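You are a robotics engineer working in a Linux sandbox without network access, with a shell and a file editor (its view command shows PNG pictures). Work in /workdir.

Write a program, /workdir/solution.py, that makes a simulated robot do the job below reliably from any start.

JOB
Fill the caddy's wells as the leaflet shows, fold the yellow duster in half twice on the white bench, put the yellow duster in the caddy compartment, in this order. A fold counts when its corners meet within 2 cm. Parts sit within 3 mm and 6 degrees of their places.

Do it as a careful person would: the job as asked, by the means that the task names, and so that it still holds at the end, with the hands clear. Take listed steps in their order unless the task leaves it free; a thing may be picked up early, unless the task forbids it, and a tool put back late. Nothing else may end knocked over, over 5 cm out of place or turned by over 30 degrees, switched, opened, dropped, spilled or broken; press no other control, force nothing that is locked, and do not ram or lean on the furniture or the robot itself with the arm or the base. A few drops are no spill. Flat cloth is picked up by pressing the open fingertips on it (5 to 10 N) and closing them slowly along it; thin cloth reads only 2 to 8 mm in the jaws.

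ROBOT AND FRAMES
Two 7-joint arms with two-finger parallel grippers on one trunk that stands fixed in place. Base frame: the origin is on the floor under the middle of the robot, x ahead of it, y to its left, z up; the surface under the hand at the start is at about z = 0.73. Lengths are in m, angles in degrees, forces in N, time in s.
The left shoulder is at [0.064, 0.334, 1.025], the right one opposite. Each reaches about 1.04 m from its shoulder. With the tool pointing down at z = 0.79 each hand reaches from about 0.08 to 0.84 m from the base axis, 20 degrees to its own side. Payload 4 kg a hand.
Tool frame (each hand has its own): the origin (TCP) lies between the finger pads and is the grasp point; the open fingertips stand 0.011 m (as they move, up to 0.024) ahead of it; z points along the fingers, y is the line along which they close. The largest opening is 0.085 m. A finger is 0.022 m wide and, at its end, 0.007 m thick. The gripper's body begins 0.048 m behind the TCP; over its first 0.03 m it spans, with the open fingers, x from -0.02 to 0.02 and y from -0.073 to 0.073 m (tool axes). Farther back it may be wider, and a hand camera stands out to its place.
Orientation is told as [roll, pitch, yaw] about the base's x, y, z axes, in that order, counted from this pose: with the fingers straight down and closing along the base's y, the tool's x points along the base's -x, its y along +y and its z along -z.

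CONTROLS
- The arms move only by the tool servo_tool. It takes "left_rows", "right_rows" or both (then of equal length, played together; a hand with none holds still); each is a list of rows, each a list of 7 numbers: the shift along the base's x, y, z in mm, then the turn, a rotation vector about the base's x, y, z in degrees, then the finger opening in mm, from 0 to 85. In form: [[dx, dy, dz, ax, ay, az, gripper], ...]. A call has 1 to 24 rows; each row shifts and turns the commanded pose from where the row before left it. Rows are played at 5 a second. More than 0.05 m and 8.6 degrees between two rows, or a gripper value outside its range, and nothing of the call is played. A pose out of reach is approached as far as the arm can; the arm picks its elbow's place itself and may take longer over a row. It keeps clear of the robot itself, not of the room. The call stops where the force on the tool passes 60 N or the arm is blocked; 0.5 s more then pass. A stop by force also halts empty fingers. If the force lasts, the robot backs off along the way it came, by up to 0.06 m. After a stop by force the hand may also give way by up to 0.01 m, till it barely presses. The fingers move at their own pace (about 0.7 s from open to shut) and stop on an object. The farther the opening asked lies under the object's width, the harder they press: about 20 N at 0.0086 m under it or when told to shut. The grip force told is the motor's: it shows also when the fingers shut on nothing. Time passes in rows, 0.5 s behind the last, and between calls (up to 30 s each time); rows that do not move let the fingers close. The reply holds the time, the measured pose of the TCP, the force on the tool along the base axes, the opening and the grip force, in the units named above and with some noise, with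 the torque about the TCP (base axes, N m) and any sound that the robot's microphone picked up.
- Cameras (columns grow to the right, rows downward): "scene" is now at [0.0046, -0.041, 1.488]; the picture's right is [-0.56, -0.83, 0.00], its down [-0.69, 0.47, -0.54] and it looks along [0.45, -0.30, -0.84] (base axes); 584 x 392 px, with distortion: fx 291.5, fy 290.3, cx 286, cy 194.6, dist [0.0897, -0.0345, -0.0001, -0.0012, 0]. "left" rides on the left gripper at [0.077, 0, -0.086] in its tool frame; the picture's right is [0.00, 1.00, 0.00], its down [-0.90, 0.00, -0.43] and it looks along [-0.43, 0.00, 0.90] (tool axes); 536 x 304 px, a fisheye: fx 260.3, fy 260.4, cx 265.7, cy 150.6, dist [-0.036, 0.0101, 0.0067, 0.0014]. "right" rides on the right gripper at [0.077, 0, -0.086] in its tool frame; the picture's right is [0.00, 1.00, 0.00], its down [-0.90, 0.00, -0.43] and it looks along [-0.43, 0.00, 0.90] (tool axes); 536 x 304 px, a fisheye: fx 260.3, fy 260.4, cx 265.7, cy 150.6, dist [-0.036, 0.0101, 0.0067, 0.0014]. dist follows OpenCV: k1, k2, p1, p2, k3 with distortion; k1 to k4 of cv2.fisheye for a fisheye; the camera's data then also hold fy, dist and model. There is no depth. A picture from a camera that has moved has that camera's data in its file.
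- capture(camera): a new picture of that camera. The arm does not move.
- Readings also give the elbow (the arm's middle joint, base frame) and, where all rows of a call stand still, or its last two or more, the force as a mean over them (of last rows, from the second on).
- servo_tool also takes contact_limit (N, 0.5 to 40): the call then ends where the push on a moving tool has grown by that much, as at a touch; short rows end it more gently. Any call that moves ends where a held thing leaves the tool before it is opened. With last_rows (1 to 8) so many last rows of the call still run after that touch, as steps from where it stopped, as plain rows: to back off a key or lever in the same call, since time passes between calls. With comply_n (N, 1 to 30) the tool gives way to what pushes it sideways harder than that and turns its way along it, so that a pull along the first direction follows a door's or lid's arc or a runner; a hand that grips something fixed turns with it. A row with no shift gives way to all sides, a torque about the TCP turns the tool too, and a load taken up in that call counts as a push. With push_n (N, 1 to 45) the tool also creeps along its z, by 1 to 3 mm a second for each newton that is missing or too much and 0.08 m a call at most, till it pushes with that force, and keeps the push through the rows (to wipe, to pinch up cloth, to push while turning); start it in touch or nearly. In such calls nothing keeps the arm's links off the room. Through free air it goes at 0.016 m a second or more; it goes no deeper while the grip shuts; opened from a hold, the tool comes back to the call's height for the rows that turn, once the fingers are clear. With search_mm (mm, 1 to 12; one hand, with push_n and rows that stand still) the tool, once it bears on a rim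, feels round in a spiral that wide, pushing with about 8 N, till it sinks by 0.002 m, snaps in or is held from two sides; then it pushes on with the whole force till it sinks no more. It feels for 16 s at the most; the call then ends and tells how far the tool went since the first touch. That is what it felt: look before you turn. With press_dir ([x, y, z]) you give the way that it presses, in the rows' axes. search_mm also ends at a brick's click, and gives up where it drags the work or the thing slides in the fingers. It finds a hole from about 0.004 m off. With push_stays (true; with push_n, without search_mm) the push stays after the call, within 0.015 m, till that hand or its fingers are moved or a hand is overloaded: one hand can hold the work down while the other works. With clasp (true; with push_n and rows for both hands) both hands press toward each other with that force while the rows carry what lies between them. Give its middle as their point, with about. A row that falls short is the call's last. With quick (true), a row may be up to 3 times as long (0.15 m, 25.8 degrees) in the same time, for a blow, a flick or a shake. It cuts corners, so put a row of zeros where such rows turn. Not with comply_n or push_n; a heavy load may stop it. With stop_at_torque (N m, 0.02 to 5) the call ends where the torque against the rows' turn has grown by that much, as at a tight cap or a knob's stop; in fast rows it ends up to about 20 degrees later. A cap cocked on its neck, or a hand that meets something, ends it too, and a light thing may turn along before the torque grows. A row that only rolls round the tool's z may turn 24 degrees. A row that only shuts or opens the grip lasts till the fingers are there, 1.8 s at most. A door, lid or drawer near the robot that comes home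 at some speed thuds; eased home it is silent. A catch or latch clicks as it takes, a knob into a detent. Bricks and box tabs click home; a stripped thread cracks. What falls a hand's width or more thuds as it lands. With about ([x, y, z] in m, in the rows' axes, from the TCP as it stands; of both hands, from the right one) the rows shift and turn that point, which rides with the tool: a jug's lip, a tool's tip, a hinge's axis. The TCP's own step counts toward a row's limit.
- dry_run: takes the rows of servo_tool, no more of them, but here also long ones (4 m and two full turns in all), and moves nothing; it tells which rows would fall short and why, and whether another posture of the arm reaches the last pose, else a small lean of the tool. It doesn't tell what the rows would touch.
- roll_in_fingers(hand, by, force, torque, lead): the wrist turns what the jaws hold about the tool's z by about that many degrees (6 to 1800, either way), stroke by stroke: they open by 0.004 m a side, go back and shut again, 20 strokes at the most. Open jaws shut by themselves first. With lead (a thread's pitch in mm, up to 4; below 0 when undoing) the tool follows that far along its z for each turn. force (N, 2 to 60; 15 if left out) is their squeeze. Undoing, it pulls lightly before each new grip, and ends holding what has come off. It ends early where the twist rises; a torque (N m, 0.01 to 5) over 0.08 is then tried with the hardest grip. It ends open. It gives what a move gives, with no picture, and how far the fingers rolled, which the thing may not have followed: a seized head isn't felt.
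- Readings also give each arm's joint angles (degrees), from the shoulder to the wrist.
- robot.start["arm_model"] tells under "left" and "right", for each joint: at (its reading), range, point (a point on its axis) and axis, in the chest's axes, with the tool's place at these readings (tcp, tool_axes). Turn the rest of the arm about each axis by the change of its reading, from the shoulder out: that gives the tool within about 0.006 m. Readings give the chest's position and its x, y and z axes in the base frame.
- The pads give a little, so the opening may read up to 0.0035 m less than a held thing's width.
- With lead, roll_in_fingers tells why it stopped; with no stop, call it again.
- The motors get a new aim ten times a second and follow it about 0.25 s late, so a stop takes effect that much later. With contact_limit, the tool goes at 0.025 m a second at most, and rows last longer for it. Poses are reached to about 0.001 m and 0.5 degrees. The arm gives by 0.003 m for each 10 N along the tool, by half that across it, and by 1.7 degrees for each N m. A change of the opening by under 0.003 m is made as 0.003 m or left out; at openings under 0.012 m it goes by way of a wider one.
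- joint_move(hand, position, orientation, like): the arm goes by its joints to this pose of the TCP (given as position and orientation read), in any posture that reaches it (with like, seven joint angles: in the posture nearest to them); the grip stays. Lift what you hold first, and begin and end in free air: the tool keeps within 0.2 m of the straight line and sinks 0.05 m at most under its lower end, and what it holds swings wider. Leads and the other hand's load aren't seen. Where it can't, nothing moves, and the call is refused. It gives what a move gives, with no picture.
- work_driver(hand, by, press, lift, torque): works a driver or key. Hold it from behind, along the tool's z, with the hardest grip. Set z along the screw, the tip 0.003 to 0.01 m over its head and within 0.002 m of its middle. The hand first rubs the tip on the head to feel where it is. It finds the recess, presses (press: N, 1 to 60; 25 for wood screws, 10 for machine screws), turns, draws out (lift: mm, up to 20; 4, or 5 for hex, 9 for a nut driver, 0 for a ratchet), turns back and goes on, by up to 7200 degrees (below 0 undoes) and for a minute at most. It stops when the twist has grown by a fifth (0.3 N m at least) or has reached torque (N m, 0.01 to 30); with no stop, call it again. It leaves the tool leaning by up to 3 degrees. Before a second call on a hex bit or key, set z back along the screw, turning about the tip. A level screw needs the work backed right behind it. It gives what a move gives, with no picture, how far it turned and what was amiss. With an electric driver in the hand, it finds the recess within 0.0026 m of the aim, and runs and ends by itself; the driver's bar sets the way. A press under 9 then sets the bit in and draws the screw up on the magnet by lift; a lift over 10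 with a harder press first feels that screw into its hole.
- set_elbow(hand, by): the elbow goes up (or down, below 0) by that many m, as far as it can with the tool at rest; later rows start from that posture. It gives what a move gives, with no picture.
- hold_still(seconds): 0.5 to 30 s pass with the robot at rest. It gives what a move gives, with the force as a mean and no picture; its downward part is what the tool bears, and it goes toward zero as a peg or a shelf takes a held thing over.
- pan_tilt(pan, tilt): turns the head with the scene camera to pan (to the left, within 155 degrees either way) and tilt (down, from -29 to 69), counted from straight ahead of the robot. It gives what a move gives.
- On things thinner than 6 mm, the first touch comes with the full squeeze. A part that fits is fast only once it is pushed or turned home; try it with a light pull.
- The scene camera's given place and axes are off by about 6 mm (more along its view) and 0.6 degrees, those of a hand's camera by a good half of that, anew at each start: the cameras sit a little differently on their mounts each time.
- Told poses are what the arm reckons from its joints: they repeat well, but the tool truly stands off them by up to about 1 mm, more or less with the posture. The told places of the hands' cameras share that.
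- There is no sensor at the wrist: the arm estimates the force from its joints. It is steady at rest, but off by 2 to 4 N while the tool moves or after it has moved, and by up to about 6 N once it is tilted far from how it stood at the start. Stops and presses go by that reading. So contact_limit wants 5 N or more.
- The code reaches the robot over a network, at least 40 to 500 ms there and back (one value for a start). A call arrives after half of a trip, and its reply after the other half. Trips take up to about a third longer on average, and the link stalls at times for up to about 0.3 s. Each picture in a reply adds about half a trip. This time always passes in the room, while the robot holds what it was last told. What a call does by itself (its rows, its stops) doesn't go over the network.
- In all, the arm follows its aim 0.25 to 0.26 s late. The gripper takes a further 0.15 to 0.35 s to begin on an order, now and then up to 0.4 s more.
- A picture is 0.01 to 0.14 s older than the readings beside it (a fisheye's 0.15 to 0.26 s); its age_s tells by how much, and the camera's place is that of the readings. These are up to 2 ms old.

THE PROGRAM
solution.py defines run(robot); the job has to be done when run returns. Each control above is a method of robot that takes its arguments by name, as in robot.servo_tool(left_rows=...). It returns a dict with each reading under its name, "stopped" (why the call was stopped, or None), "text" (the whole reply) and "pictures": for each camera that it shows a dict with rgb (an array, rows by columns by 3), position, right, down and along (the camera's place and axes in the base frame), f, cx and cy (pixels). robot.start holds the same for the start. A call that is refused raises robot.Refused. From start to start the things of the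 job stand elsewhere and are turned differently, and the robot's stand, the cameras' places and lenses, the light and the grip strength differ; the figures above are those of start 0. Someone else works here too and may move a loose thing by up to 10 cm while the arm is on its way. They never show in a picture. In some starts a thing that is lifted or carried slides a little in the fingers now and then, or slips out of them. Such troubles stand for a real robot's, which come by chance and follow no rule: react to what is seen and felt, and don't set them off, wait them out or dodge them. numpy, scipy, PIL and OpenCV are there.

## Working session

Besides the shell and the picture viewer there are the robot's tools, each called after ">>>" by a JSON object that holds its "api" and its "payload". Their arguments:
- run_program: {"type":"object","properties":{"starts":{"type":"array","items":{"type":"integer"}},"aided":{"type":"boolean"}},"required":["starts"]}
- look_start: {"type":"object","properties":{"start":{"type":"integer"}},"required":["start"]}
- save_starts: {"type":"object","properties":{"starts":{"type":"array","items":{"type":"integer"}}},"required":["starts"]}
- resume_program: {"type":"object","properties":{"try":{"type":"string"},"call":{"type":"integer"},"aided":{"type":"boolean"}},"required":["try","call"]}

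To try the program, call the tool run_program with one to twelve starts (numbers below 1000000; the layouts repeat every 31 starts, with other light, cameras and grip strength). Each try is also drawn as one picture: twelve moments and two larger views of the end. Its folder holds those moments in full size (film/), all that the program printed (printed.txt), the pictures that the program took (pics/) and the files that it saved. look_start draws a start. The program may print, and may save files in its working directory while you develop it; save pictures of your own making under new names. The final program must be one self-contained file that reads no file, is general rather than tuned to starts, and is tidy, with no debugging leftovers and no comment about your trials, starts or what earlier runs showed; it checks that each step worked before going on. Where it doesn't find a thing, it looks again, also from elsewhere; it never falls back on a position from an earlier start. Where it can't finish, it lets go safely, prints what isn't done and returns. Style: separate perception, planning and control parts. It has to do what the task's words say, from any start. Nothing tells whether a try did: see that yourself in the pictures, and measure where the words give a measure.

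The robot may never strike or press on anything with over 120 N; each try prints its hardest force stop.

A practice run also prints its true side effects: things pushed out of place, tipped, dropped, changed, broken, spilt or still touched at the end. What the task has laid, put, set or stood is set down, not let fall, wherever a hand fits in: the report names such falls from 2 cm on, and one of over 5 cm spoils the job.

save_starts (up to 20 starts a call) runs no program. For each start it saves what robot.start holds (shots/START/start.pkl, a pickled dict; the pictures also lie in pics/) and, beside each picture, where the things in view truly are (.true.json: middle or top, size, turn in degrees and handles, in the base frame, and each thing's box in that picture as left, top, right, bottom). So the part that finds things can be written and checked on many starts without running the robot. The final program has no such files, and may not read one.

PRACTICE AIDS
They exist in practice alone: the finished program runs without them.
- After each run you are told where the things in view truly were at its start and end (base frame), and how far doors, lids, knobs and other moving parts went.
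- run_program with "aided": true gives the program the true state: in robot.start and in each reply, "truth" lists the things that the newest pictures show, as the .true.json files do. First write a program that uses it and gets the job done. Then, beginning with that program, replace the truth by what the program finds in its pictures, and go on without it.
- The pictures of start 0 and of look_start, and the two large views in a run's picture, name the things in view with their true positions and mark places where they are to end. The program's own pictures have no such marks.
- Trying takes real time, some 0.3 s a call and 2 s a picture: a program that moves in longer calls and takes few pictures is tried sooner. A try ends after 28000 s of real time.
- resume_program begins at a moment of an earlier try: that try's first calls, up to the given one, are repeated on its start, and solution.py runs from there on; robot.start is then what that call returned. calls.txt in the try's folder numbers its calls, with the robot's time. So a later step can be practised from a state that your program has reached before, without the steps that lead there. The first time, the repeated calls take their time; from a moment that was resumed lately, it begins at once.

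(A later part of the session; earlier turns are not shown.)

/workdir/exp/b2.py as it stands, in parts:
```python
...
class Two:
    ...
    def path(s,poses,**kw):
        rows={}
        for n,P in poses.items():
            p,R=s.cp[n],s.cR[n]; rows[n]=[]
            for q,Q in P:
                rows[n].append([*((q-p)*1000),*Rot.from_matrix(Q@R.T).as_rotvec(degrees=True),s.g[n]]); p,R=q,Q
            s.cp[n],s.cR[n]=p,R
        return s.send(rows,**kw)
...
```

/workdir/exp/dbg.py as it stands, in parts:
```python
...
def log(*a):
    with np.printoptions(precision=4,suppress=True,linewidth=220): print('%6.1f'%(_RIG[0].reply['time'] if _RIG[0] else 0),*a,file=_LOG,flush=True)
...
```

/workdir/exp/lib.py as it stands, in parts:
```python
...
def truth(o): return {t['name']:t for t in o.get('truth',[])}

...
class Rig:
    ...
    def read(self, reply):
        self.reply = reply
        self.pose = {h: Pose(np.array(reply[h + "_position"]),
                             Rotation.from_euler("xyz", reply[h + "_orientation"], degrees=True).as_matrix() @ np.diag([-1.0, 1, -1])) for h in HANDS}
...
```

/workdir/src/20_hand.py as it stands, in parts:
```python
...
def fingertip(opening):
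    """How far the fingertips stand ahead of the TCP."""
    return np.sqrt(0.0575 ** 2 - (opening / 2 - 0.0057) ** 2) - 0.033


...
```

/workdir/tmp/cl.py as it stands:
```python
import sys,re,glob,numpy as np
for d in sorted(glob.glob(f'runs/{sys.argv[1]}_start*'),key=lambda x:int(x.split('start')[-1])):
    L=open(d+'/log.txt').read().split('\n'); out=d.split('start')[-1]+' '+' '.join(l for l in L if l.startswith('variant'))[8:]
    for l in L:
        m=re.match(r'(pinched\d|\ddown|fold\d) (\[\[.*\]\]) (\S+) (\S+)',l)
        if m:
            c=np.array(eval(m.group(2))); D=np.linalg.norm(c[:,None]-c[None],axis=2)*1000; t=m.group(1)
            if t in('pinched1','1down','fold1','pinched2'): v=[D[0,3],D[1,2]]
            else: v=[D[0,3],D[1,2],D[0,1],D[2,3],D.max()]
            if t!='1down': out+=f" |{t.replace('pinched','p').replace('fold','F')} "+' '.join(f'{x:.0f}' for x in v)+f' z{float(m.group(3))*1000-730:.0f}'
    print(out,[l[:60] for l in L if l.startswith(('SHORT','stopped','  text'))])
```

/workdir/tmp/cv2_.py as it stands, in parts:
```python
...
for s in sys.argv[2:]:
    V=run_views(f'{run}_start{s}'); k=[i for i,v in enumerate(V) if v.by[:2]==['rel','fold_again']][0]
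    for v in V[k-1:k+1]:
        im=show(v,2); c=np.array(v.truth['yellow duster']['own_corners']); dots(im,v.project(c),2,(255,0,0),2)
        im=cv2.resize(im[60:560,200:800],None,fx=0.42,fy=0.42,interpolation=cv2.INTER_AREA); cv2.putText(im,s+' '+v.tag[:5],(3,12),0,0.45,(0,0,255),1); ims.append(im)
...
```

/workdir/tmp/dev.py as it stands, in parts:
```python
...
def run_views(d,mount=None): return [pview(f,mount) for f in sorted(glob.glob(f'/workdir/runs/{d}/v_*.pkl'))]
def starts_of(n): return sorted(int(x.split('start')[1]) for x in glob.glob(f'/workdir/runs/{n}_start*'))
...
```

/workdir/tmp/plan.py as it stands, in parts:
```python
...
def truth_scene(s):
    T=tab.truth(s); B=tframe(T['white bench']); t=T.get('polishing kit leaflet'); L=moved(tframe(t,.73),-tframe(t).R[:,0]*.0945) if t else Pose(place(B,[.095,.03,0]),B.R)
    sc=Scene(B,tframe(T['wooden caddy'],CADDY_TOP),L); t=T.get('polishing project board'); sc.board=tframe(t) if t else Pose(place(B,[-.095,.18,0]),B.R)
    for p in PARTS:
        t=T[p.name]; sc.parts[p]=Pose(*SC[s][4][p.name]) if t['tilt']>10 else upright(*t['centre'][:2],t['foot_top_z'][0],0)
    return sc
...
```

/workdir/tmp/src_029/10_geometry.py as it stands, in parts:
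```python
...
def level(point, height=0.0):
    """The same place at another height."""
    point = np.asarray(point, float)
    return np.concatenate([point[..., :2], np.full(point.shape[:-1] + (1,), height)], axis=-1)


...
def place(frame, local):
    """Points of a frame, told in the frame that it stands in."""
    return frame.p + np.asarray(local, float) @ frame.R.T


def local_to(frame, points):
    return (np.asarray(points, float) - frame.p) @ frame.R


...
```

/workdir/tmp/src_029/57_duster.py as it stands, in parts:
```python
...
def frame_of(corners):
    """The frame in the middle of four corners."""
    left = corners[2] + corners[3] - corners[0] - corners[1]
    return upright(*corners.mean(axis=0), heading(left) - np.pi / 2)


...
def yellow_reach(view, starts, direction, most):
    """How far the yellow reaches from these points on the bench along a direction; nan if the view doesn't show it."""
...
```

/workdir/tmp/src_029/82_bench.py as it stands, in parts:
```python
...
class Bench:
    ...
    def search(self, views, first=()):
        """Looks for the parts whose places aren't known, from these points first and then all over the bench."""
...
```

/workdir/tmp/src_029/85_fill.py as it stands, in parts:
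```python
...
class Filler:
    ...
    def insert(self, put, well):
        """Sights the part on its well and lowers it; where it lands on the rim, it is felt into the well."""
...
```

View /workdir/tmp/a.png

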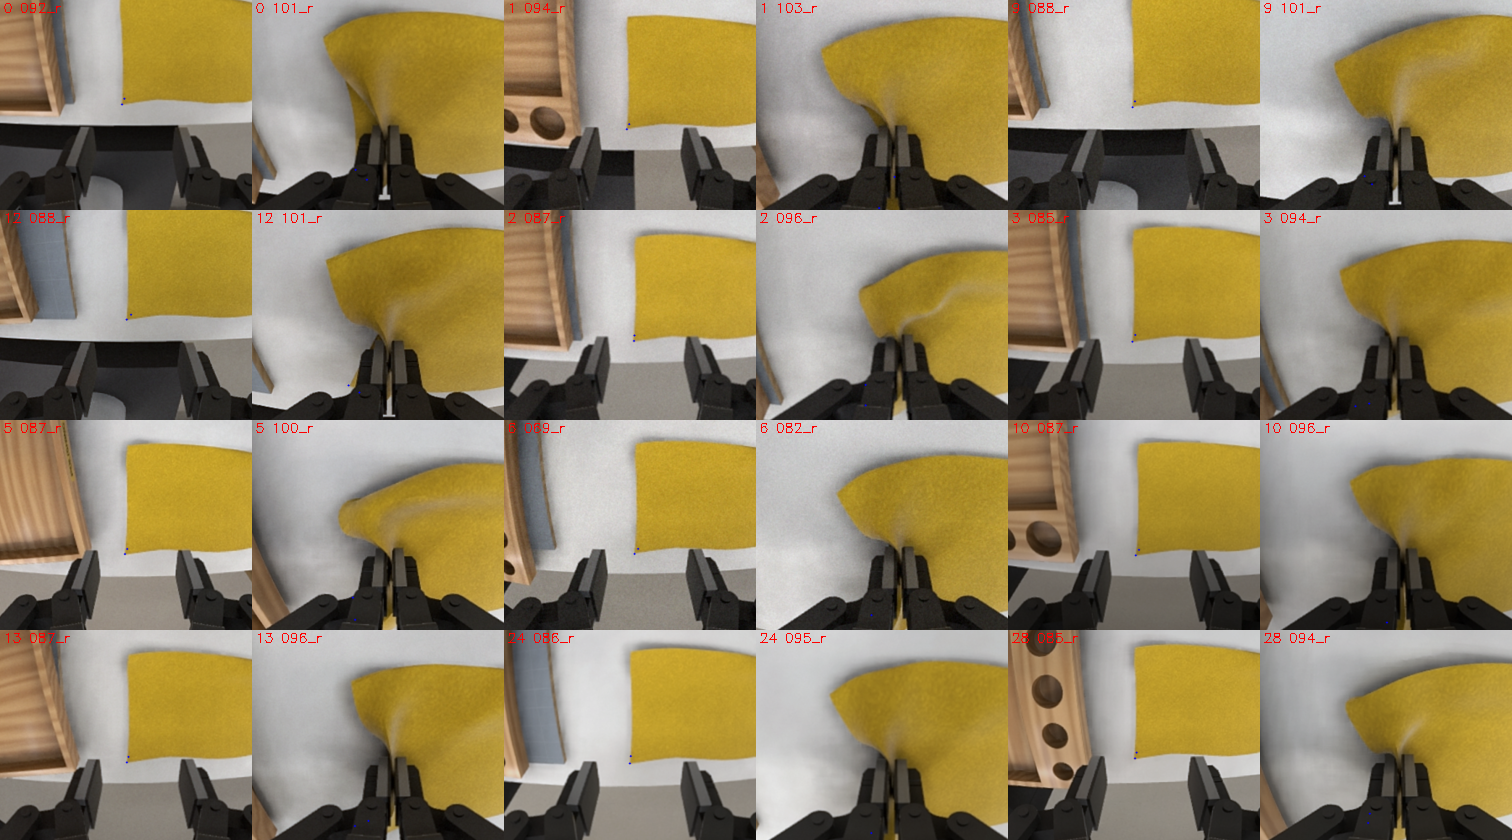

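```bash
cd /workdir && cat > tmp/t8.py <<'E'
from plan import *
import re
ims=[]
for run in ('028','029','030'):
  for s in starts_of(run):
    V=run_views(f'{run}_start{s}'); k=[i for i,v in enumerate(V) if v.by[:2]==['rel','fold_again']]
    if not k: continue
    g,v=V[k[0]-1],V[k[0]]; B=truth_scene(s%31).bench; a=level(place(v.tool,[0,0,fingertip(0)]),.732); out=B.R[:,1]*(1 if run=='030' else -1)
    prof=[]
    for dx in (-.05,-.03,-.01,0.0,.01,.03,.045):
        r=yellow_reach(g,a+np.outer([dx-.002,dx,dx+.002],B.R[:,0]),out,0.07); prof.append(r*1000)
    far=yellow_reach(g,a+np.outer([-.002,0,.002],out),B.R[:,0],.09); near=yellow_reach(g,a+np.outer([-.002,0,.002],out),-B.R[:,0],.09)
    L=open(f'runs/{run}_start{s}/log.txt').read(); w=re.search(r'FIRM \[([\d.]+)\]',L[L.index('REL fold1'):]).group(1)
    c=local_to(B,np.array(g.truth['yellow duster']['own_corners']))*1000; A=local_to(B,a)*1000; j=(0,3) if run=='030' else (1,2)
    print(run,s,'w',w[:3],'edge',np.round(prof),'far %.0f near %.0f'%(far*1000,near*1000),'corners',[tuple(int(x) for x in (A[0]-c[i,0],abs(c[i,1]-A[1]))) for i in j])
E
python3 tmp/t8.py; python3 - <<'P'
import sys; sys.path.insert(0,'/workdir/tmp')
from plan import *
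V=run_views('030_start6'); v=[v for v in V if 'find' in v.by and 'fold_once' in v.by][0]
c=np.array(v.truth['yellow duster']['own_corners']); F=frame_of(c[[1,2,3,0]]); m=c.mean(0)
for name,ax,o in (('near',1,-F.R[:,0]),('far',1,F.R[:,0]),('left',0,F.R[:,1]),('right',0,-F.R[:,1])):
    print(name,np.round([1000*(0.09+yellow_reach(v,m+0.09*o+np.outer([t-.002,t,t+.002],F.R[:,ax]),o,.06)) for t in np.linspace(-.117,.117,16)]))
print(local_to(F,c)*1000)
P
```

```text
028 0 w 4.1 edge [32. 31. 32. 32. 34. 35. 36.] far 62 near 56 corners [(61, 33), (56, 30)]
028 1 w 4.4 edge [32. 32. 33. 34. 36. 36. 38.] far 62 near 57 corners [(62, 33), (56, 31)]
028 2 w 4.4 edge [34. 32. 34. 34. 35. 36. 36.] far 60 near 56 corners [(60, 36), (55, 34)]
028 3 w 3.6 edge [30. 31. 32. 34. 34. 36. 36.] far 50 near 68 corners [(73, 33), (67, 30)]
028 5 w 4.4 edge [32. 32. 34. 34. 36. 36. 37.] far 50 near 69 corners [(72, 33), (68, 30)]
028 9 w 4.4 edge [32. 31. 32. 34. 34. 36. 36.] far 62 near 56 corners [(62, 32), (55, 30)]
029 0 w 4.4 edge [33. 32. 32. 34. 34. 35. 36.] far 62 near 56 corners [(60, 34), (54, 32)]
029 1 w 0.8 edge [31. 31. 32. 32. 33. 35. 36.] far 60 near 56 corners [(62, 32), (58, 29)]
029 2 w 1.6 edge [32. 34. 33. 32. 32. 32. 34.] far 59 near 57 corners [(60, 35), (46, 38)]
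029 3 w 4.0 edge [30. 30. 32. 34. 35. 37. 38.] far 50 near 68 corners [(73, 32), (68, 29)]
029 5 w 2.0 edge [32. 30. 32. 32. 33. 35. 36.] far 50 near 68 corners [(71, 33), (68, 27)]
029 6 w 5.2 edge [31. 30. 31. 32. 34. 34. 36.] far 62 near 57 corners [(63, 33), (58, 29)]
029 9 w 3.5 edge [32. 32. 33. 34. 35. 36. 36.] far 61 near 56 corners [(62, 34), (55, 32)]
029 10 w 4.3 edge [30. 31. 32. 34. 34. 36. 37.] far 60 near 59 corners [(62, 30), (58, 30)]
029 13 w 4.5 edge [30. 30. 32. 32. 34. 36. 36.] far 62 near 58 corners [(61, 32), (57, 30)]
029 17 w 1.6 edge [34. 34. 34. 34. 34. 35. 36.] far 62 near 54 corners [(55, 18), (55, 35)]
029 24 w 1.9 edge [32. 33. 34. 34. 35. 35. 35.] far 56 near 61 corners [(66, 22), (62, 32)]
029 29 w 2.9 edge [30. 30. 32. 33. 34. 37. 38.] far 58 near 58 corners [(64, 31), (61, 29)]
030 0 w 1.9 edge [nan 34. 34. 34. 33. 34. 34.] far 74 near 46 corners [(52, 36), (44, 33)]
030 1 w 2.0 edge [nan 35. 34. 34. 34. 34. 34.] far 74 near 46 corners [(53, 38), (46, 35)]
030 2 w 2.3 edge [35. 34. 32. 32. 33. 33. 34.] far 63 near 55 corners [(61, 36), (53, 35)]
030 3 w 2.3 edge [34. 34. 32. 33. 32. 32. 34.] far 62 near 58 corners [(64, 36), (55, 33)]
030 5 w 2.8 edge [37. 35. 34. 34. 34. 34. 35.] far 62 near 57 corners [(64, 38), (57, 35)]
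030 6 w 2.9 edge [35. 34. 33. 34. 34. 34. 34.] far 62 near 56 corners [(64, 37), (57, 32)]
030 9 w 2.4 edge [nan 34. 34. 33. 33. 33. 33.] far 75 near 46 corners [(53, 37), (45, 34)]
030 10 w 2.9 edge [34. 34. 34. 34. 34. 35. 36.] far 62 near 57 corners [(65, 35), (57, 32)]
030 12 w 2.4 edge [nan 34. 34. 34. 34. 34. 34.] far 74 near 46 corners [(52, 37), (46, 32)]
030 13 w 2.5 edge [36. 34. 34. 34. 34. 34. 35.] far 63 near 56 corners [(63, 37), (55, 35)]
030 24 w 3.1 edge [34. 33. 32. 32. 32. 32. 32.] far 63 near 56 corners [(62, 37), (53, 35)]
030 28 w 2.0 edge [36. 34. 33. 33. 32. 32. 33.] far 63 near 56 corners [(61, 36), (54, 34)]
near [ nan  nan  nan  nan  nan  nan  nan  nan  nan  nan  nan 115. 115. 116. 118. 122.]
far [ nan  nan  nan  nan  nan  nan  nan  nan  nan  nan  nan  nan 126. 126. 125. 126.]
left [126. 124.  nan  nan  nan  nan  nan 123. 122. 120. 119. 118. 116. 118. 118. 120.]
right [nan nan nan nan nan nan nan nan nan nan nan nan nan nan nan nan]
[[-125.5896  126.6138    0.    ]
 [-125.977  -122.8112    0.    ]
 [ 125.977  -126.2977    0.    ]
 [ 125.5896  122.4951    0.    ]]
```

```bash
cd /workdir && ls && wc -l src/* exp/*
```

```text
build.sh
exp
pics
runs
shots
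solution.py
src
start0
tmp
    11 src/00_head.py
   102 src/10_geometry.py
    92 src/20_hand.py
   113 src/30_things.py
   215 src/40_view.py
   143 src/50_scene.py
   269 src/55_parts.py
    88 src/57_duster.py
    98 src/70_route.py
   152 src/72_grasp.py
   212 src/75_cloth.py
   129 src/80_rig.py
   153 src/82_bench.py
   205 src/85_fill.py
   322 src/87_fold.py
   226 exp/b2.py
    39 exp/base.py
     7 exp/c1.py
    19 exp/cl.py
    43 exp/dbg.py
    27 exp/e1.py
    32 exp/e10.py
    40 exp/e11.py
    20 exp/e12.py
    14 exp/e13.py
    16 exp/e14.py
    31 exp/e15.py
    22 exp/e16.py
    19 exp/e17.py
    12 exp/e18.py
    38 exp/e19.py
    32 exp/e2.py
    15 exp/e3.py
    30 exp/e4.py
    17 exp/e5.py
    24 exp/e6.py
    38 exp/e7.py
    39 exp/e8.py
    38 exp/e9.py
   218 exp/lib.py
    22 exp/m1.py
    13 exp/p1.py
    22 exp/s1.py
  3417 total
```

```bash
cd /workdir && cat src/87_fold* && cat exp/c1.py exp/cl.py exp/dbg.py build.sh
```

```text
# --------------------------------------------------------------------------------------
# Control: folding and stowing the duster
# --------------------------------------------------------------------------------------

GIVE = 0.0003
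ONE_LAYER, TWO_LAYERS = 0.0012, 0.003


class Folder:
    """Folds the duster and stows it. `touch` tells, by hand, where the pinched cloth is in the tool frame."""

    def __init__(self, bench):
        self.bench, self.rig, self.scene = bench, bench.rig, bench.scene
        self.ahead, self.left = self.scene.bench.R.T[:2]
        self.sheet, self.touch = None, {}

    def middle(self):
        return frame_of(self.sheet.corners)

    def find(self, stage, near):
        """Finds the duster's corners from over a point; the more often it has to look elsewhere, the fewer will do."""
        self.bench.use("right")
        views, aside = [], [0 * UP, 0 * UP, -self.left, self.ahead, -self.ahead, self.left]
        for way, enough in zip(aside, (4, 3, 2, 2, 2, 1)):
            views.append(self.bench.look_over(near + 0.08 * way, BENCH_TOP, (-0.035, 0.0, 0.1 + 0.6 * stage.width)))
            self.sheet = find_duster(views, self.scene, stage)
            log('FIND', len(views), self.sheet and (self.sheet.shown * 1, MM(self.sheet.corners), (size_errors(self.sheet, stage) * 1000).round()))
            if self.sheet is not None:
                if self.sheet.shown.sum() >= enough:
                    return
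                near = (self.sheet.corners.sum(axis=0) + self.sheet.corners[~self.sheet.shown].sum(axis=0)) / (8 - self.sheet.shown.sum())
        raise Setback("the duster was not found")

    def glance(self, stage, hands):
        """Looks from where these hands are whether the duster has been moved, and if so finds it anew."""
        sheet = find_duster([self.rig.look(hand) for hand in hands], self.scene, stage)
        log('GLANCE', sheet and (sheet.shown * 1, MM(sheet.corners), lies_as_before(sheet, self.sheet)))
        if sheet is not None and sheet.shown.all():
            self.sheet = sheet
        elif sheet is None or not lies_as_before(sheet, self.sheet):
            self.find(stage, frame_of((sheet or self.sheet).corners).p)

    def hover(self, pinches, lift):
        for hand, pinch in pinches.items():
            pose = pinch_pose(pinch, lift=lift)
            self.bench.travel(hand, leaned_into_reach(hand, pose.p, pose.R), pinch.width)

    def is_over(self, pinches):
        return all(length(level(self.rig.aim[hand].p - pinch_pose(pinch).p)) < 0.02
                   and length(turn_vector(self.rig.aim[hand].R @ pinch_pose(pinch).R.T)) < 0.3 for hand, pinch in pinches.items())

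    def set_on(self, pinches, force):
        """Sets the open fingertips on the cloth with this force, and tells how high each hand is then aimed."""
        rig = self.rig
        rig.move({hand: pinch_pose(pinch, lift=0.03) for hand, pinch in pinches.items()})
        rig.move({hand: pinch_pose(pinch, lift=0.004) for hand, pinch in pinches.items()}, 0.012)
        rig.settle(*pinches)
        rig.move({hand: pinch_pose(pinch, lift=0.003) for hand, pinch in pinches.items()})
        log('HOVER', [(round(tilt_of(pinch)), rig.force(hand)) for hand, pinch in pinches.items()])
        T0 = {hand: np.array(rig.reply[hand + '_torque']) @ np.cross(pinch.inward, UP) for hand, pinch in pinches.items()}
        rig.press(list(pinches), force, rows=6)
        lifts = {hand: rig.pose[hand].p[2] - pinch_pose(pinch).p[2] - GIVE * force for hand, pinch in pinches.items()}
        log('PRESS', [(round(lifts[hand] * 1000, 1), rig.force(hand)[2], round(np.array(rig.reply[hand + '_torque']) @ np.cross(pinch.inward, UP) - T0[hand], 2), round(1000 * turn_vector(rig.pose[hand].R @ pinch_pose(pinch).R.T) @ np.cross(pinch.inward, UP) * (pinch.width + 0.007), 2)) for hand, pinch in pinches.items()])
        rig.aim.update({hand: pinch_pose(pinch, lift=lifts[hand]) for hand, pinch in pinches.items()})
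        return lifts

    def pinch(self, pinches, force):
        """Closes the fingers slowly along the cloth, easing off for the last of it, and tells the poses of what they hold."""
        rig, last = self.rig, 0.012
        lifts = self.set_on(pinches, force)
        width = max(pinch.width for pinch in pinches.values())
        openings = np.linspace(width, last, round((width - last) / 0.007) + 1)
        if SYNC and all(pinch.pin for pinch in pinches.values()):
            for _ in range(4):
                now = min(max(rig.width(hand) for hand in pinches), width)
                openings = np.linspace(now, last, max(int((now - last) / 0.0033), 1) + 1)[1:]
                if not rig.play({hand: [(pinch_pose(pinch, opening, lifts[hand]), opening) for opening in openings] for hand, pinch in pinches.items()}):
                    break
            openings, poses = [], dict(rig.aim)
        for wider, opening in zip(openings, openings[1:]):
            poses = {hand: pinch_pose(pinch, opening, lifts[hand]) for hand, pinch in pinches.items()}
            rig.play({hand: [(pose, wider), (pose, opening)] for hand, pose in poses.items()})
        log('GATHERED', [rig.force(hand) for hand in pinches])
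        eased = {hand: moved(poses[hand], UP * (GIVE * force + 0.001) + pinch.pin * pinch.inward * last / 2) for hand, pinch in pinches.items()}
        if rig.play({hand: [(pose, last), (pose, 0.0), (pose, 0.0)] for hand, pose in eased.items()}):
            rig.play({hand: [(pose, 0.0)] * 2 for hand, pose in eased.items()})
        for _ in range(5):
            before = [rig.width(hand) for hand in pinches]
            rig.wait(1.0)
            if np.allclose(before, [rig.width(hand) for hand in pinches], atol=0.0003):
                break
        log('FIRM', [rig.width(hand) * 1000 for hand in pinches])
        self.touch = {hand: local_to(rig.aim[hand], pinch.anchor) for hand, pinch in pinches.items()}
        return self.held()

    def held(self):
        return {hand: Pose(place(self.rig.aim[hand], touch), self.rig.aim[hand].R) for hand, touch in self.touch.items()}

    def holds(self, least=ONE_LAYER):
        return all(self.rig.width(hand) > least for hand in self.touch)

    def carry(self, stations, step=0.012, floor=LOWEST_FINGER):
        stopped = self.rig.follow(carrying(self.touch, stations, step, floor))
        if stopped or not self.holds():
            raise Setback(f"the duster was not carried through: {stopped or 'it left the fingers'}")

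    def release(self, opening, away):
        """Opens the fingers a little and slides them out of the cloth."""
        hands, self.touch = list(self.touch), {}
        self.rig.grip(hands, opening, 3)
        self.rig.shift(hands, away, 0.008)
        self.rig.move({hand: leaned_into_reach(hand, self.rig.aim[hand].p + UP * 0.06, self.rig.aim[hand].R) for hand in hands}, 0.02)

    def unpinch(self, pinches):
        """Spreads out again what the fingers have gathered."""
        rig, self.touch = self.rig, {}
        rig.move({hand: pinch_pose(pinch, 0.0, -0.002) for hand, pinch in pinches.items()})
        rig.play({hand: [(pinch_pose(pinch, opening, -0.002), opening) for opening in np.linspace(0.008, pinch.width + 0.012, 12)]
                  for hand, pinch in pinches.items()})
        rig.shift(list(pinches), UP * 0.04)

    def draw_into_place(self):
        """Slides the flat duster to where both hands can take it well."""
        rig, scene, hand = self.rig, self.scene, "right"
        for attempt in range(5):
            frame = self.middle()
            spot = folding_spot(scene, frame)
            if spot is None:
                raise Setback("there is no room to fold the duster")
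            terrain = low_terrain(scene)
            log('SPOT', MM(frame.p), MM(spot.p), spot_cost(scene, terrain, frame), spot_cost(scene, terrain, spot))
            if spot_cost(scene, terrain, frame) < spot_cost(scene, terrain, spot) + 2 + 2 * attempt:
                return
            pinch = drag_pinch(scene, hand, frame.p, spot.p - frame.p)
            if pinch is None:
                raise Setback("the duster is out of reach")
            self.bench.use(hand)
            self.hover({hand: pinch}, 0.12)
            self.glance(FLAT, [hand])
            if length(self.middle().p - frame.p) < 0.01 and self.is_over({hand: pinch}):
                self.set_on({hand: pinch}, 6)
                rig.shift([hand], spot.p - frame.p, 0.008)
                log('DRAGGED', rig.force(hand))
                rig.shift([hand], UP * 0.03, 0.01)
                self.find(FLAT, spot.p)
                rel('dragged')

    def take_ridge(self):
        """Pinches the middle line of the flat duster at both ends, and tells the poses of what the fingers hold."""
        rig, scene = self.rig, self.scene
        for attempt in range(6):
            self.draw_into_place()
            before = self.middle()
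            pinches = ridge_pinches(low_terrain(scene), before)
            if pinches is None:
                continue
            self.hover(dict(reversed(pinches.items())), 0.11)
            self.glance(FLAT, HANDS)
            rel('flat')
            pinches = ridge_pinches(low_terrain(scene), self.middle())
            if pinches is None or not self.is_over(pinches):
                continue
            held = self.pinch(pinches, 6)
            sides = np.array([flanks(rig.look(hand), pinch.anchor, unit(level(self.middle().p - pinch.anchor))) for hand, pinch in pinches.items()])
            log('FLANKS', sides.ravel() * 1000)
            rel('pinched', pinches)
            if self.holds() and not np.any(abs(np.diff(sides)) > 0.009 + 0.001 * attempt):
                return held
            self.unpinch(pinches)
        raise Setback("the duster's middle could not be pinched up")

    def fold_once(self):
        rig, scene = self.rig, self.scene
        self.bench.use("left")
        self.find(FLAT, place(scene.bench, [-0.09, -0.15, 0.0]))
        self.take_ridge()
        self.carry({hand: [pose, moved(pose, UP * 0.02)] for hand, pose in self.held().items()}, 0.004)
        for n, stations in enumerate(ridge_ways(scene, self.held())):
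            if rig.would_reach(carrying(self.touch, stations)):
                break
        else:
            raise Setback("there is no way to lay the duster down")
        log('WAY', n)
        self.carry(stations)
        ridge = (stations["left"][-1].p + stations["right"][-1].p) / 2
        self.release(0.022, self.ahead * 0.02 + UP * 0.004)
        self.find(HALVED, ridge - 0.05 * self.ahead)
        rel('fold1')

    def take_end(self, hand):
        """Pinches up the middle of the strip's left end, in a way that leaves it free to be laid on the other end."""
        terrain = low_terrain(self.scene)

        def is_good(pinch):
            touch = {hand: local_to(pinch_pose(pinch, 0.0), pinch.anchor)}
            return is_free(terrain, hand, carrying(touch, {hand: over_way(Pose(pinch.anchor, pinch.R), corners)})[hand])

        for attempt in range(4):
            corners = self.sheet.corners
            inward = unit(corners[0] - corners[3])
            anchor = level(corners[2:].mean(axis=0) + END_HOOK * inward, HALVED.top)
            pinch = next(filter(is_good, edge_pinches(self.scene, hand, anchor, inward, END_HOOK + 0.012, END_STEP)), None)
            if pinch is None:
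                raise Setback("the duster's end is out of reach")
            if attempt and self.is_over({hand: pinch}):
                self.pinch({hand: pinch}, 8)
                return pinch
            self.hover({hand: pinch}, 0.11)
            self.glance(HALVED, [hand])
        raise Setback("the duster's end was not reached")

    def fold_again(self):
        hand = "right"
        for attempt in range(3):
            pinch = self.take_end(hand)
            rel('pinched2')
            if self.holds(TWO_LAYERS):
                break
            log('ONE LAYER')
            self.unpinch({hand: pinch})
            self.find(HALVED, self.middle().p)
            rel('unpinched2')
        else:
            raise Setback("only one layer was pinched")
        way = over_way(self.held()[hand], self.sheet.corners)
        self.carry({hand: way[:5]})
        self.carry({hand: way[4:]}, 0.008)
        self.release(0.02, pinch.inward * 0.03 + UP * 0.012)
        self.find(QUARTERED, self.middle().p + pinch.inward * DUSTER_SIDE / 4)
        rel('fold2')
        self.smooth(hand, pinch)
        self.find(QUARTERED, self.middle().p)
        rel('stroked')

    def smooth(self, hand, like):
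        """Lays flat the end that the pinch has left standing: one finger holds the layers down, the other wipes outward."""
        rig, corners, inward = self.rig, self.sheet.corners, self.middle().R[:, 1]
        for share in WIPES:
            anchor = level(corners[0] + share * (corners[1] - corners[0]) + 0.048 * inward, QUARTERED.top)
            wipe = min(edge_pinches(self.scene, hand, anchor, inward, 0.056, WIPE_STEP), key=lambda pinch: length(pinch.R - like.R).sum(), default=None)
            if wipe is None:
                continue
            self.hover({hand: wipe._replace(width=0.012)}, 0.035)
            lift = self.set_on({hand: wipe._replace(width=0.012)}, 6)[hand]
            openings = np.linspace(0.012, wipe.width, 12)
            rig.play({hand: [(pinch_pose(wipe, opening, lift), wider) for opening, wider in zip(openings, [*openings[1:], wipe.width])]})
            log('WIPED', rig.force(hand), rig.width(hand))
            rig.shift([hand], UP * 0.03, 0.01)
            rel('wiped')

    def push_to_edge(self, hand):
        """Pushes the folded duster by its far side till its near side stands out over the bench's edge."""
        rig, scene = self.rig, self.scene
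        for attempt in range(5):
            frame, (near, far) = self.middle(), np.sort(local_to(scene.bench, self.sheet.corners)[:, 0]).reshape(2, 2)
            short = near.mean() + BENCH_DEPTH / 2 + OVERHANG
            if short < 0.004:
                return
            push = edge_push(scene, hand, Pose(frame.p, scene.bench.R))
            if push is None:
                raise Setback("the folded duster is out of reach")
            if attempt and self.is_over({hand: push}):
                rig.move({hand: pinch_pose(push, lift=0.03)})
                rig.move({hand: pinch_pose(push, lift=0.005)}, 0.012)
                rig.settle(hand)
                rig.move({hand: pinch_pose(push, lift=0.0015)})
                gap = local_to(scene.bench, push.anchor)[0] - FINGER_HALF_WIDTH - far.mean()
                rig.shift([hand], -self.ahead * (gap + short), 0.007)
                log('PUSHED', round(gap * 1000), round(short * 1000), rig.force(hand))
                rig.shift([hand], self.ahead * 0.008 + UP * 0.04, 0.02)
                self.find(QUARTERED, frame.p - self.ahead * short)
                rel('pushed')
            else:
                self.hover({hand: push}, 0.11)
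                self.glance(QUARTERED, [hand])
        raise Setback("the folded duster could not be pushed to the bench's edge")

    def stow(self):
        rig, scene, hand = self.rig, self.scene, "right"
        self.push_to_edge(hand)
        touch = {hand: FACES_TOUCH}
        plans = [(onward[0] + 12 * rank, up, front) for rank, (up, front) in enumerate(lifting_ways(scene, self.middle()))
                 if (onward := next(stowing_ways(scene, hand, up[-1], front), None))]
        for _, up, front in sorted(plans, key=lambda plan: plan[0]):
            down = [moved(station, -self.ahead * 0.055) for station in (moved(up[-1], UP * 0.02), up[2], up[0])] + [up[0]]
            self.bench.travel(hand, leaned_into_reach(hand, down[0].p, down[0].R, FACES_TOUCH), FACES_WIDTH)
            if rig.would_reach(carrying(touch, {hand: down + up}, floor=0.0)):
                break
        else:
            raise Setback("there is no way to take the folded duster")
        log('FACES', up[0].R[:, 2] @ scene.bench.R, up[0].R[:, 0] @ scene.bench.R)
        stopped = rig.follow(carrying(touch, {hand: down[:3]}, 0.03, 0.0))
        rig.settle(hand)
        log('LOW', stopped, np.round(rig.reply['right_joint angles']), rig.force(hand))
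        rel('low')
        stopped = stopped or rig.follow(carrying(touch, {hand: down[2:]}, 0.01, 0.0))
        if stopped:
            raise Setback(f"the hand did not get to the bench's edge: {stopped}")
        rel('in')
        for opening in (0.03, 0.014, 0.0, 0.0):
            rig.grip([hand], opening, 1)
        self.touch = touch
        log('CLAMP', rig.width(hand) * 1000, rig.force(hand))
        rel('clamped')
        self.carry({hand: up}, floor=0.0)
        log('LIFTED', rig.width(hand) * 1000)
        rel('hang3')
        for cost, way in stowing_ways(scene, hand, up[-1], front):
            if rig.would_reach(carrying(touch, {hand: way}, floor=0.0)):
                break
        else:
            raise Setback("there is no way to lay the duster in the compartment")
        forward = unit(level(way[-1].R[:, 2]))
        log('STOW', round(cost), forward @ scene.bench.R, np.degrees(np.arcsin(-way[-1].R[2, 2])))
        self.carry({hand: way[:6]}, 0.02, 0.0)
        rel('over')
        self.carry({hand: way[5:]}, 0.008, 0.0)
        rel('laid')
        rig.move({hand: moved(rig.aim[hand], UP * 0.004)}, opening=0.016)
        self.release(0.016, -forward * 0.04 + UP * 0.012)
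        self.find(STOWED, place(scene.caddy, rectangle(*COMPARTMENT).mean(axis=0)))
        rel('end')
VAR={0:(0.003,0.0012,True,(0.2,),-0.002),1:(0.003,0.0006,True,(0.2,),-0.003),9:(0.003,0.0012,False,(0.2,),-0.003),12:(0.003,0.0006,False,(),-0.002),
     2:(0.003,0.0012,True,(0.2,),-0.003),3:(0.003,0.0006,True,(0.2,),-0.002),5:(0.003,0.0012,False,(0.2,),-0.002),6:(0.003,0.0006,False,(0.2,),-0.003),
     10:(0.007,0.0012,True,(),-0.002),13:(0.003,0.0018,True,(0.2,),-0.003),24:(0.003,0.0012,True,(0.3,),-0.003),28:(0.007,0.0018,True,(),-0.002)}
OVERSHOOT,END_STEP,SYNC,WIPES,WIPE_STEP=VAR[START%31]
def run2(robot):
    log('VAR',VAR[START%31]); B=truth_bench(robot); F=Folder(B)
    F.fold_once(); F.fold_again(); F.stow(); log('DONE')
_B=[None]
def MM(p):
    b=_B[0].scene.bench; return ' '.join('(%d %d)'%tuple(np.round(x[:2]*1000)) for x in local_to(b,np.reshape(p,(-1,3))))
def rel(tag,pinches=None):
    B=_B[0]; d={t['name']:t for t in B.rig.robot.last.get('truth',[])}.get('yellow duster') if 'pictures' in B.rig.robot.last and B.rig.robot.last['pictures'] else None
    if not d:
        o=B.rig.robot.capture(camera='right'); B.rig.view_of('right',o['pictures']['right']); d={t['name']:t for t in o.get('truth',[])}.get('yellow duster')
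    if not d: log('REL',tag,'not seen'); return
    c0=np.array(d['own_corners']); c=local_to(B.scene.bench,c0)*1000; D=np.linalg.norm(c[:,None]-c[None],axis=2); x=''
    if pinches: x=[int(round(abs((c0[k]-pinches[h].anchor)@pinches[h].inward)*1000)) for h in HANDS for k in sorted(sorted(range(4),key=lambda k:length(c0[k]-pinches[h].anchor))[:2],key=lambda k:-c[k,0])]
    if tag=='fold1': x='gap %d'%np.sort(D,axis=1)[:,1].max()
    log('REL',tag,' '.join('(%d %d %d)'%tuple(np.round(v)) for v in c),'max',round(D.max()),'top',round(d['top_z']*1000-730),x)
def truth_bench(robot):
    B=Bench(robot); _B[0]=B; B.find_scene(); S=B.scene; T=TRUTH
    t=T['white bench']; S.bench=upright(*t['top'][:2],BENCH_TOP,np.radians(t['yaw']+90))
    t=T.get('polishing project board'); S.board=upright(*t['centre'][:2],BOARD_TOP,np.radians(t['yaw']+90)) if t else Pose(place(S.bench,[-.095,.18,0]),S.bench.R)
    for p in PARTS:
        t=T.get(p.name); S.parts[p]=upright(*t['centre'][:2],t['centre'][2]-height_of(p)/2,0) if t else upright(*place(S.bench,[0.1,0.33,0]),0)
    return B
import os as _os, pickle as _pk, time as _time, traceback as _tb
START=int(_os.getcwd().split('start')[-1].split('_')[0]) if 'start' in _os.getcwd() else 0
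_LOG=open('log.txt','w'); _RIG=[None]; TRUTH={}
def log(*a):
    with np.printoptions(precision=4,suppress=True,linewidth=220): print('%6.1f'%(_RIG[0].reply['time'] if _RIG[0] else 0),*a,file=_LOG,flush=True)
class _Spy:
    def __init__(s,r): s._r=r; s.n=0; s.last=r.start; s._t(r.start)
    def _t(s,o): TRUTH.update({t['name']:t for t in o.get('truth',[])})
    def __getattr__(s,k):
        f=getattr(s._r,k)
        if k in('start','Refused'): return f
        def call(**a):
            s.n+=1; o=f(**a); s.last=o; s._t(o)
            if o.get('stopped'): log('STOP',s.n,k,o['stopped'][:110])
            if k=='dry_run' and any('would fall short' in x for x in o): log('DRY',s.n,o['text'][:260].replace('\n',' '))
            if 'sound' in o['text'].lower() or 'thud' in o['text'].lower(): log('SOUND',s.n,[l for l in o['text'].split('\n') if 'sound' in l.lower() or 'thud' in l.lower()])
            return o
        return call
_init=Rig.__init__
def _init2(s,r): _init(s,r); _RIG[0]=s
Rig.__init__=_init2
_view=Rig.view_of
def _view2(s,camera,picture):
    v=_view(s,camera,picture); v.tag='%03d_%s'%(s.robot.n,camera)
    import inspect
    _pk.dump(dict(pic={k:x for k,x in picture.items()},tool=None if v.tool is None else tuple(v.tool),opening=v.opening,mount=s.mount.get(camera),truth=s.robot.last.get('truth'),time=s.reply['time'],
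                  by=[f.function for f in inspect.stack()[1:6]]),open('v_'+v.tag+'.pkl','wb'))
    return v
Rig.view_of=_view2
_play=Rig.play
def _play2(s,tracks,**o):
    r=_play(s,tracks,**o)
    if r and 'fell short' in r: log('SHORT',s.robot.n,[(h,s.pose[h].p,tracks[h][-1][0].p,np.round(s.reply[h+'_joint angles'])) for h in tracks],s.reply['text'][:200].replace('\n',' '))
    return r
Rig.play=_play2
_run=globals().get('run')
def run(robot):
    try: (globals().get('run2') or _run)(_Spy(robot))
    except Exception: log('EXC',_tb.format_exc()[-700:].replace('\n',' | '))
    log('END cpu',round(_time.process_time()))
_sb=Setback.__init__
def _sb2(s,*a): _sb(s,*a); log('SETBACK',*a)
Setback.__init__=_sb2
#!/bin/bash
# usage: build.sh [extra files appended]
cd /workdir
python3 - "$@" <<'P'
import sys,glob
parts=[open(f).read().strip('\n') for f in sorted(glob.glob('src/*.py'))+sys.argv[1:]]
open('solution.py','w').write('\n\n\n'.join(parts)+'\n')
P
python3 -c "import ast;ast.parse(open('/workdir/solution.py').read())" && wc -l solution.py
```

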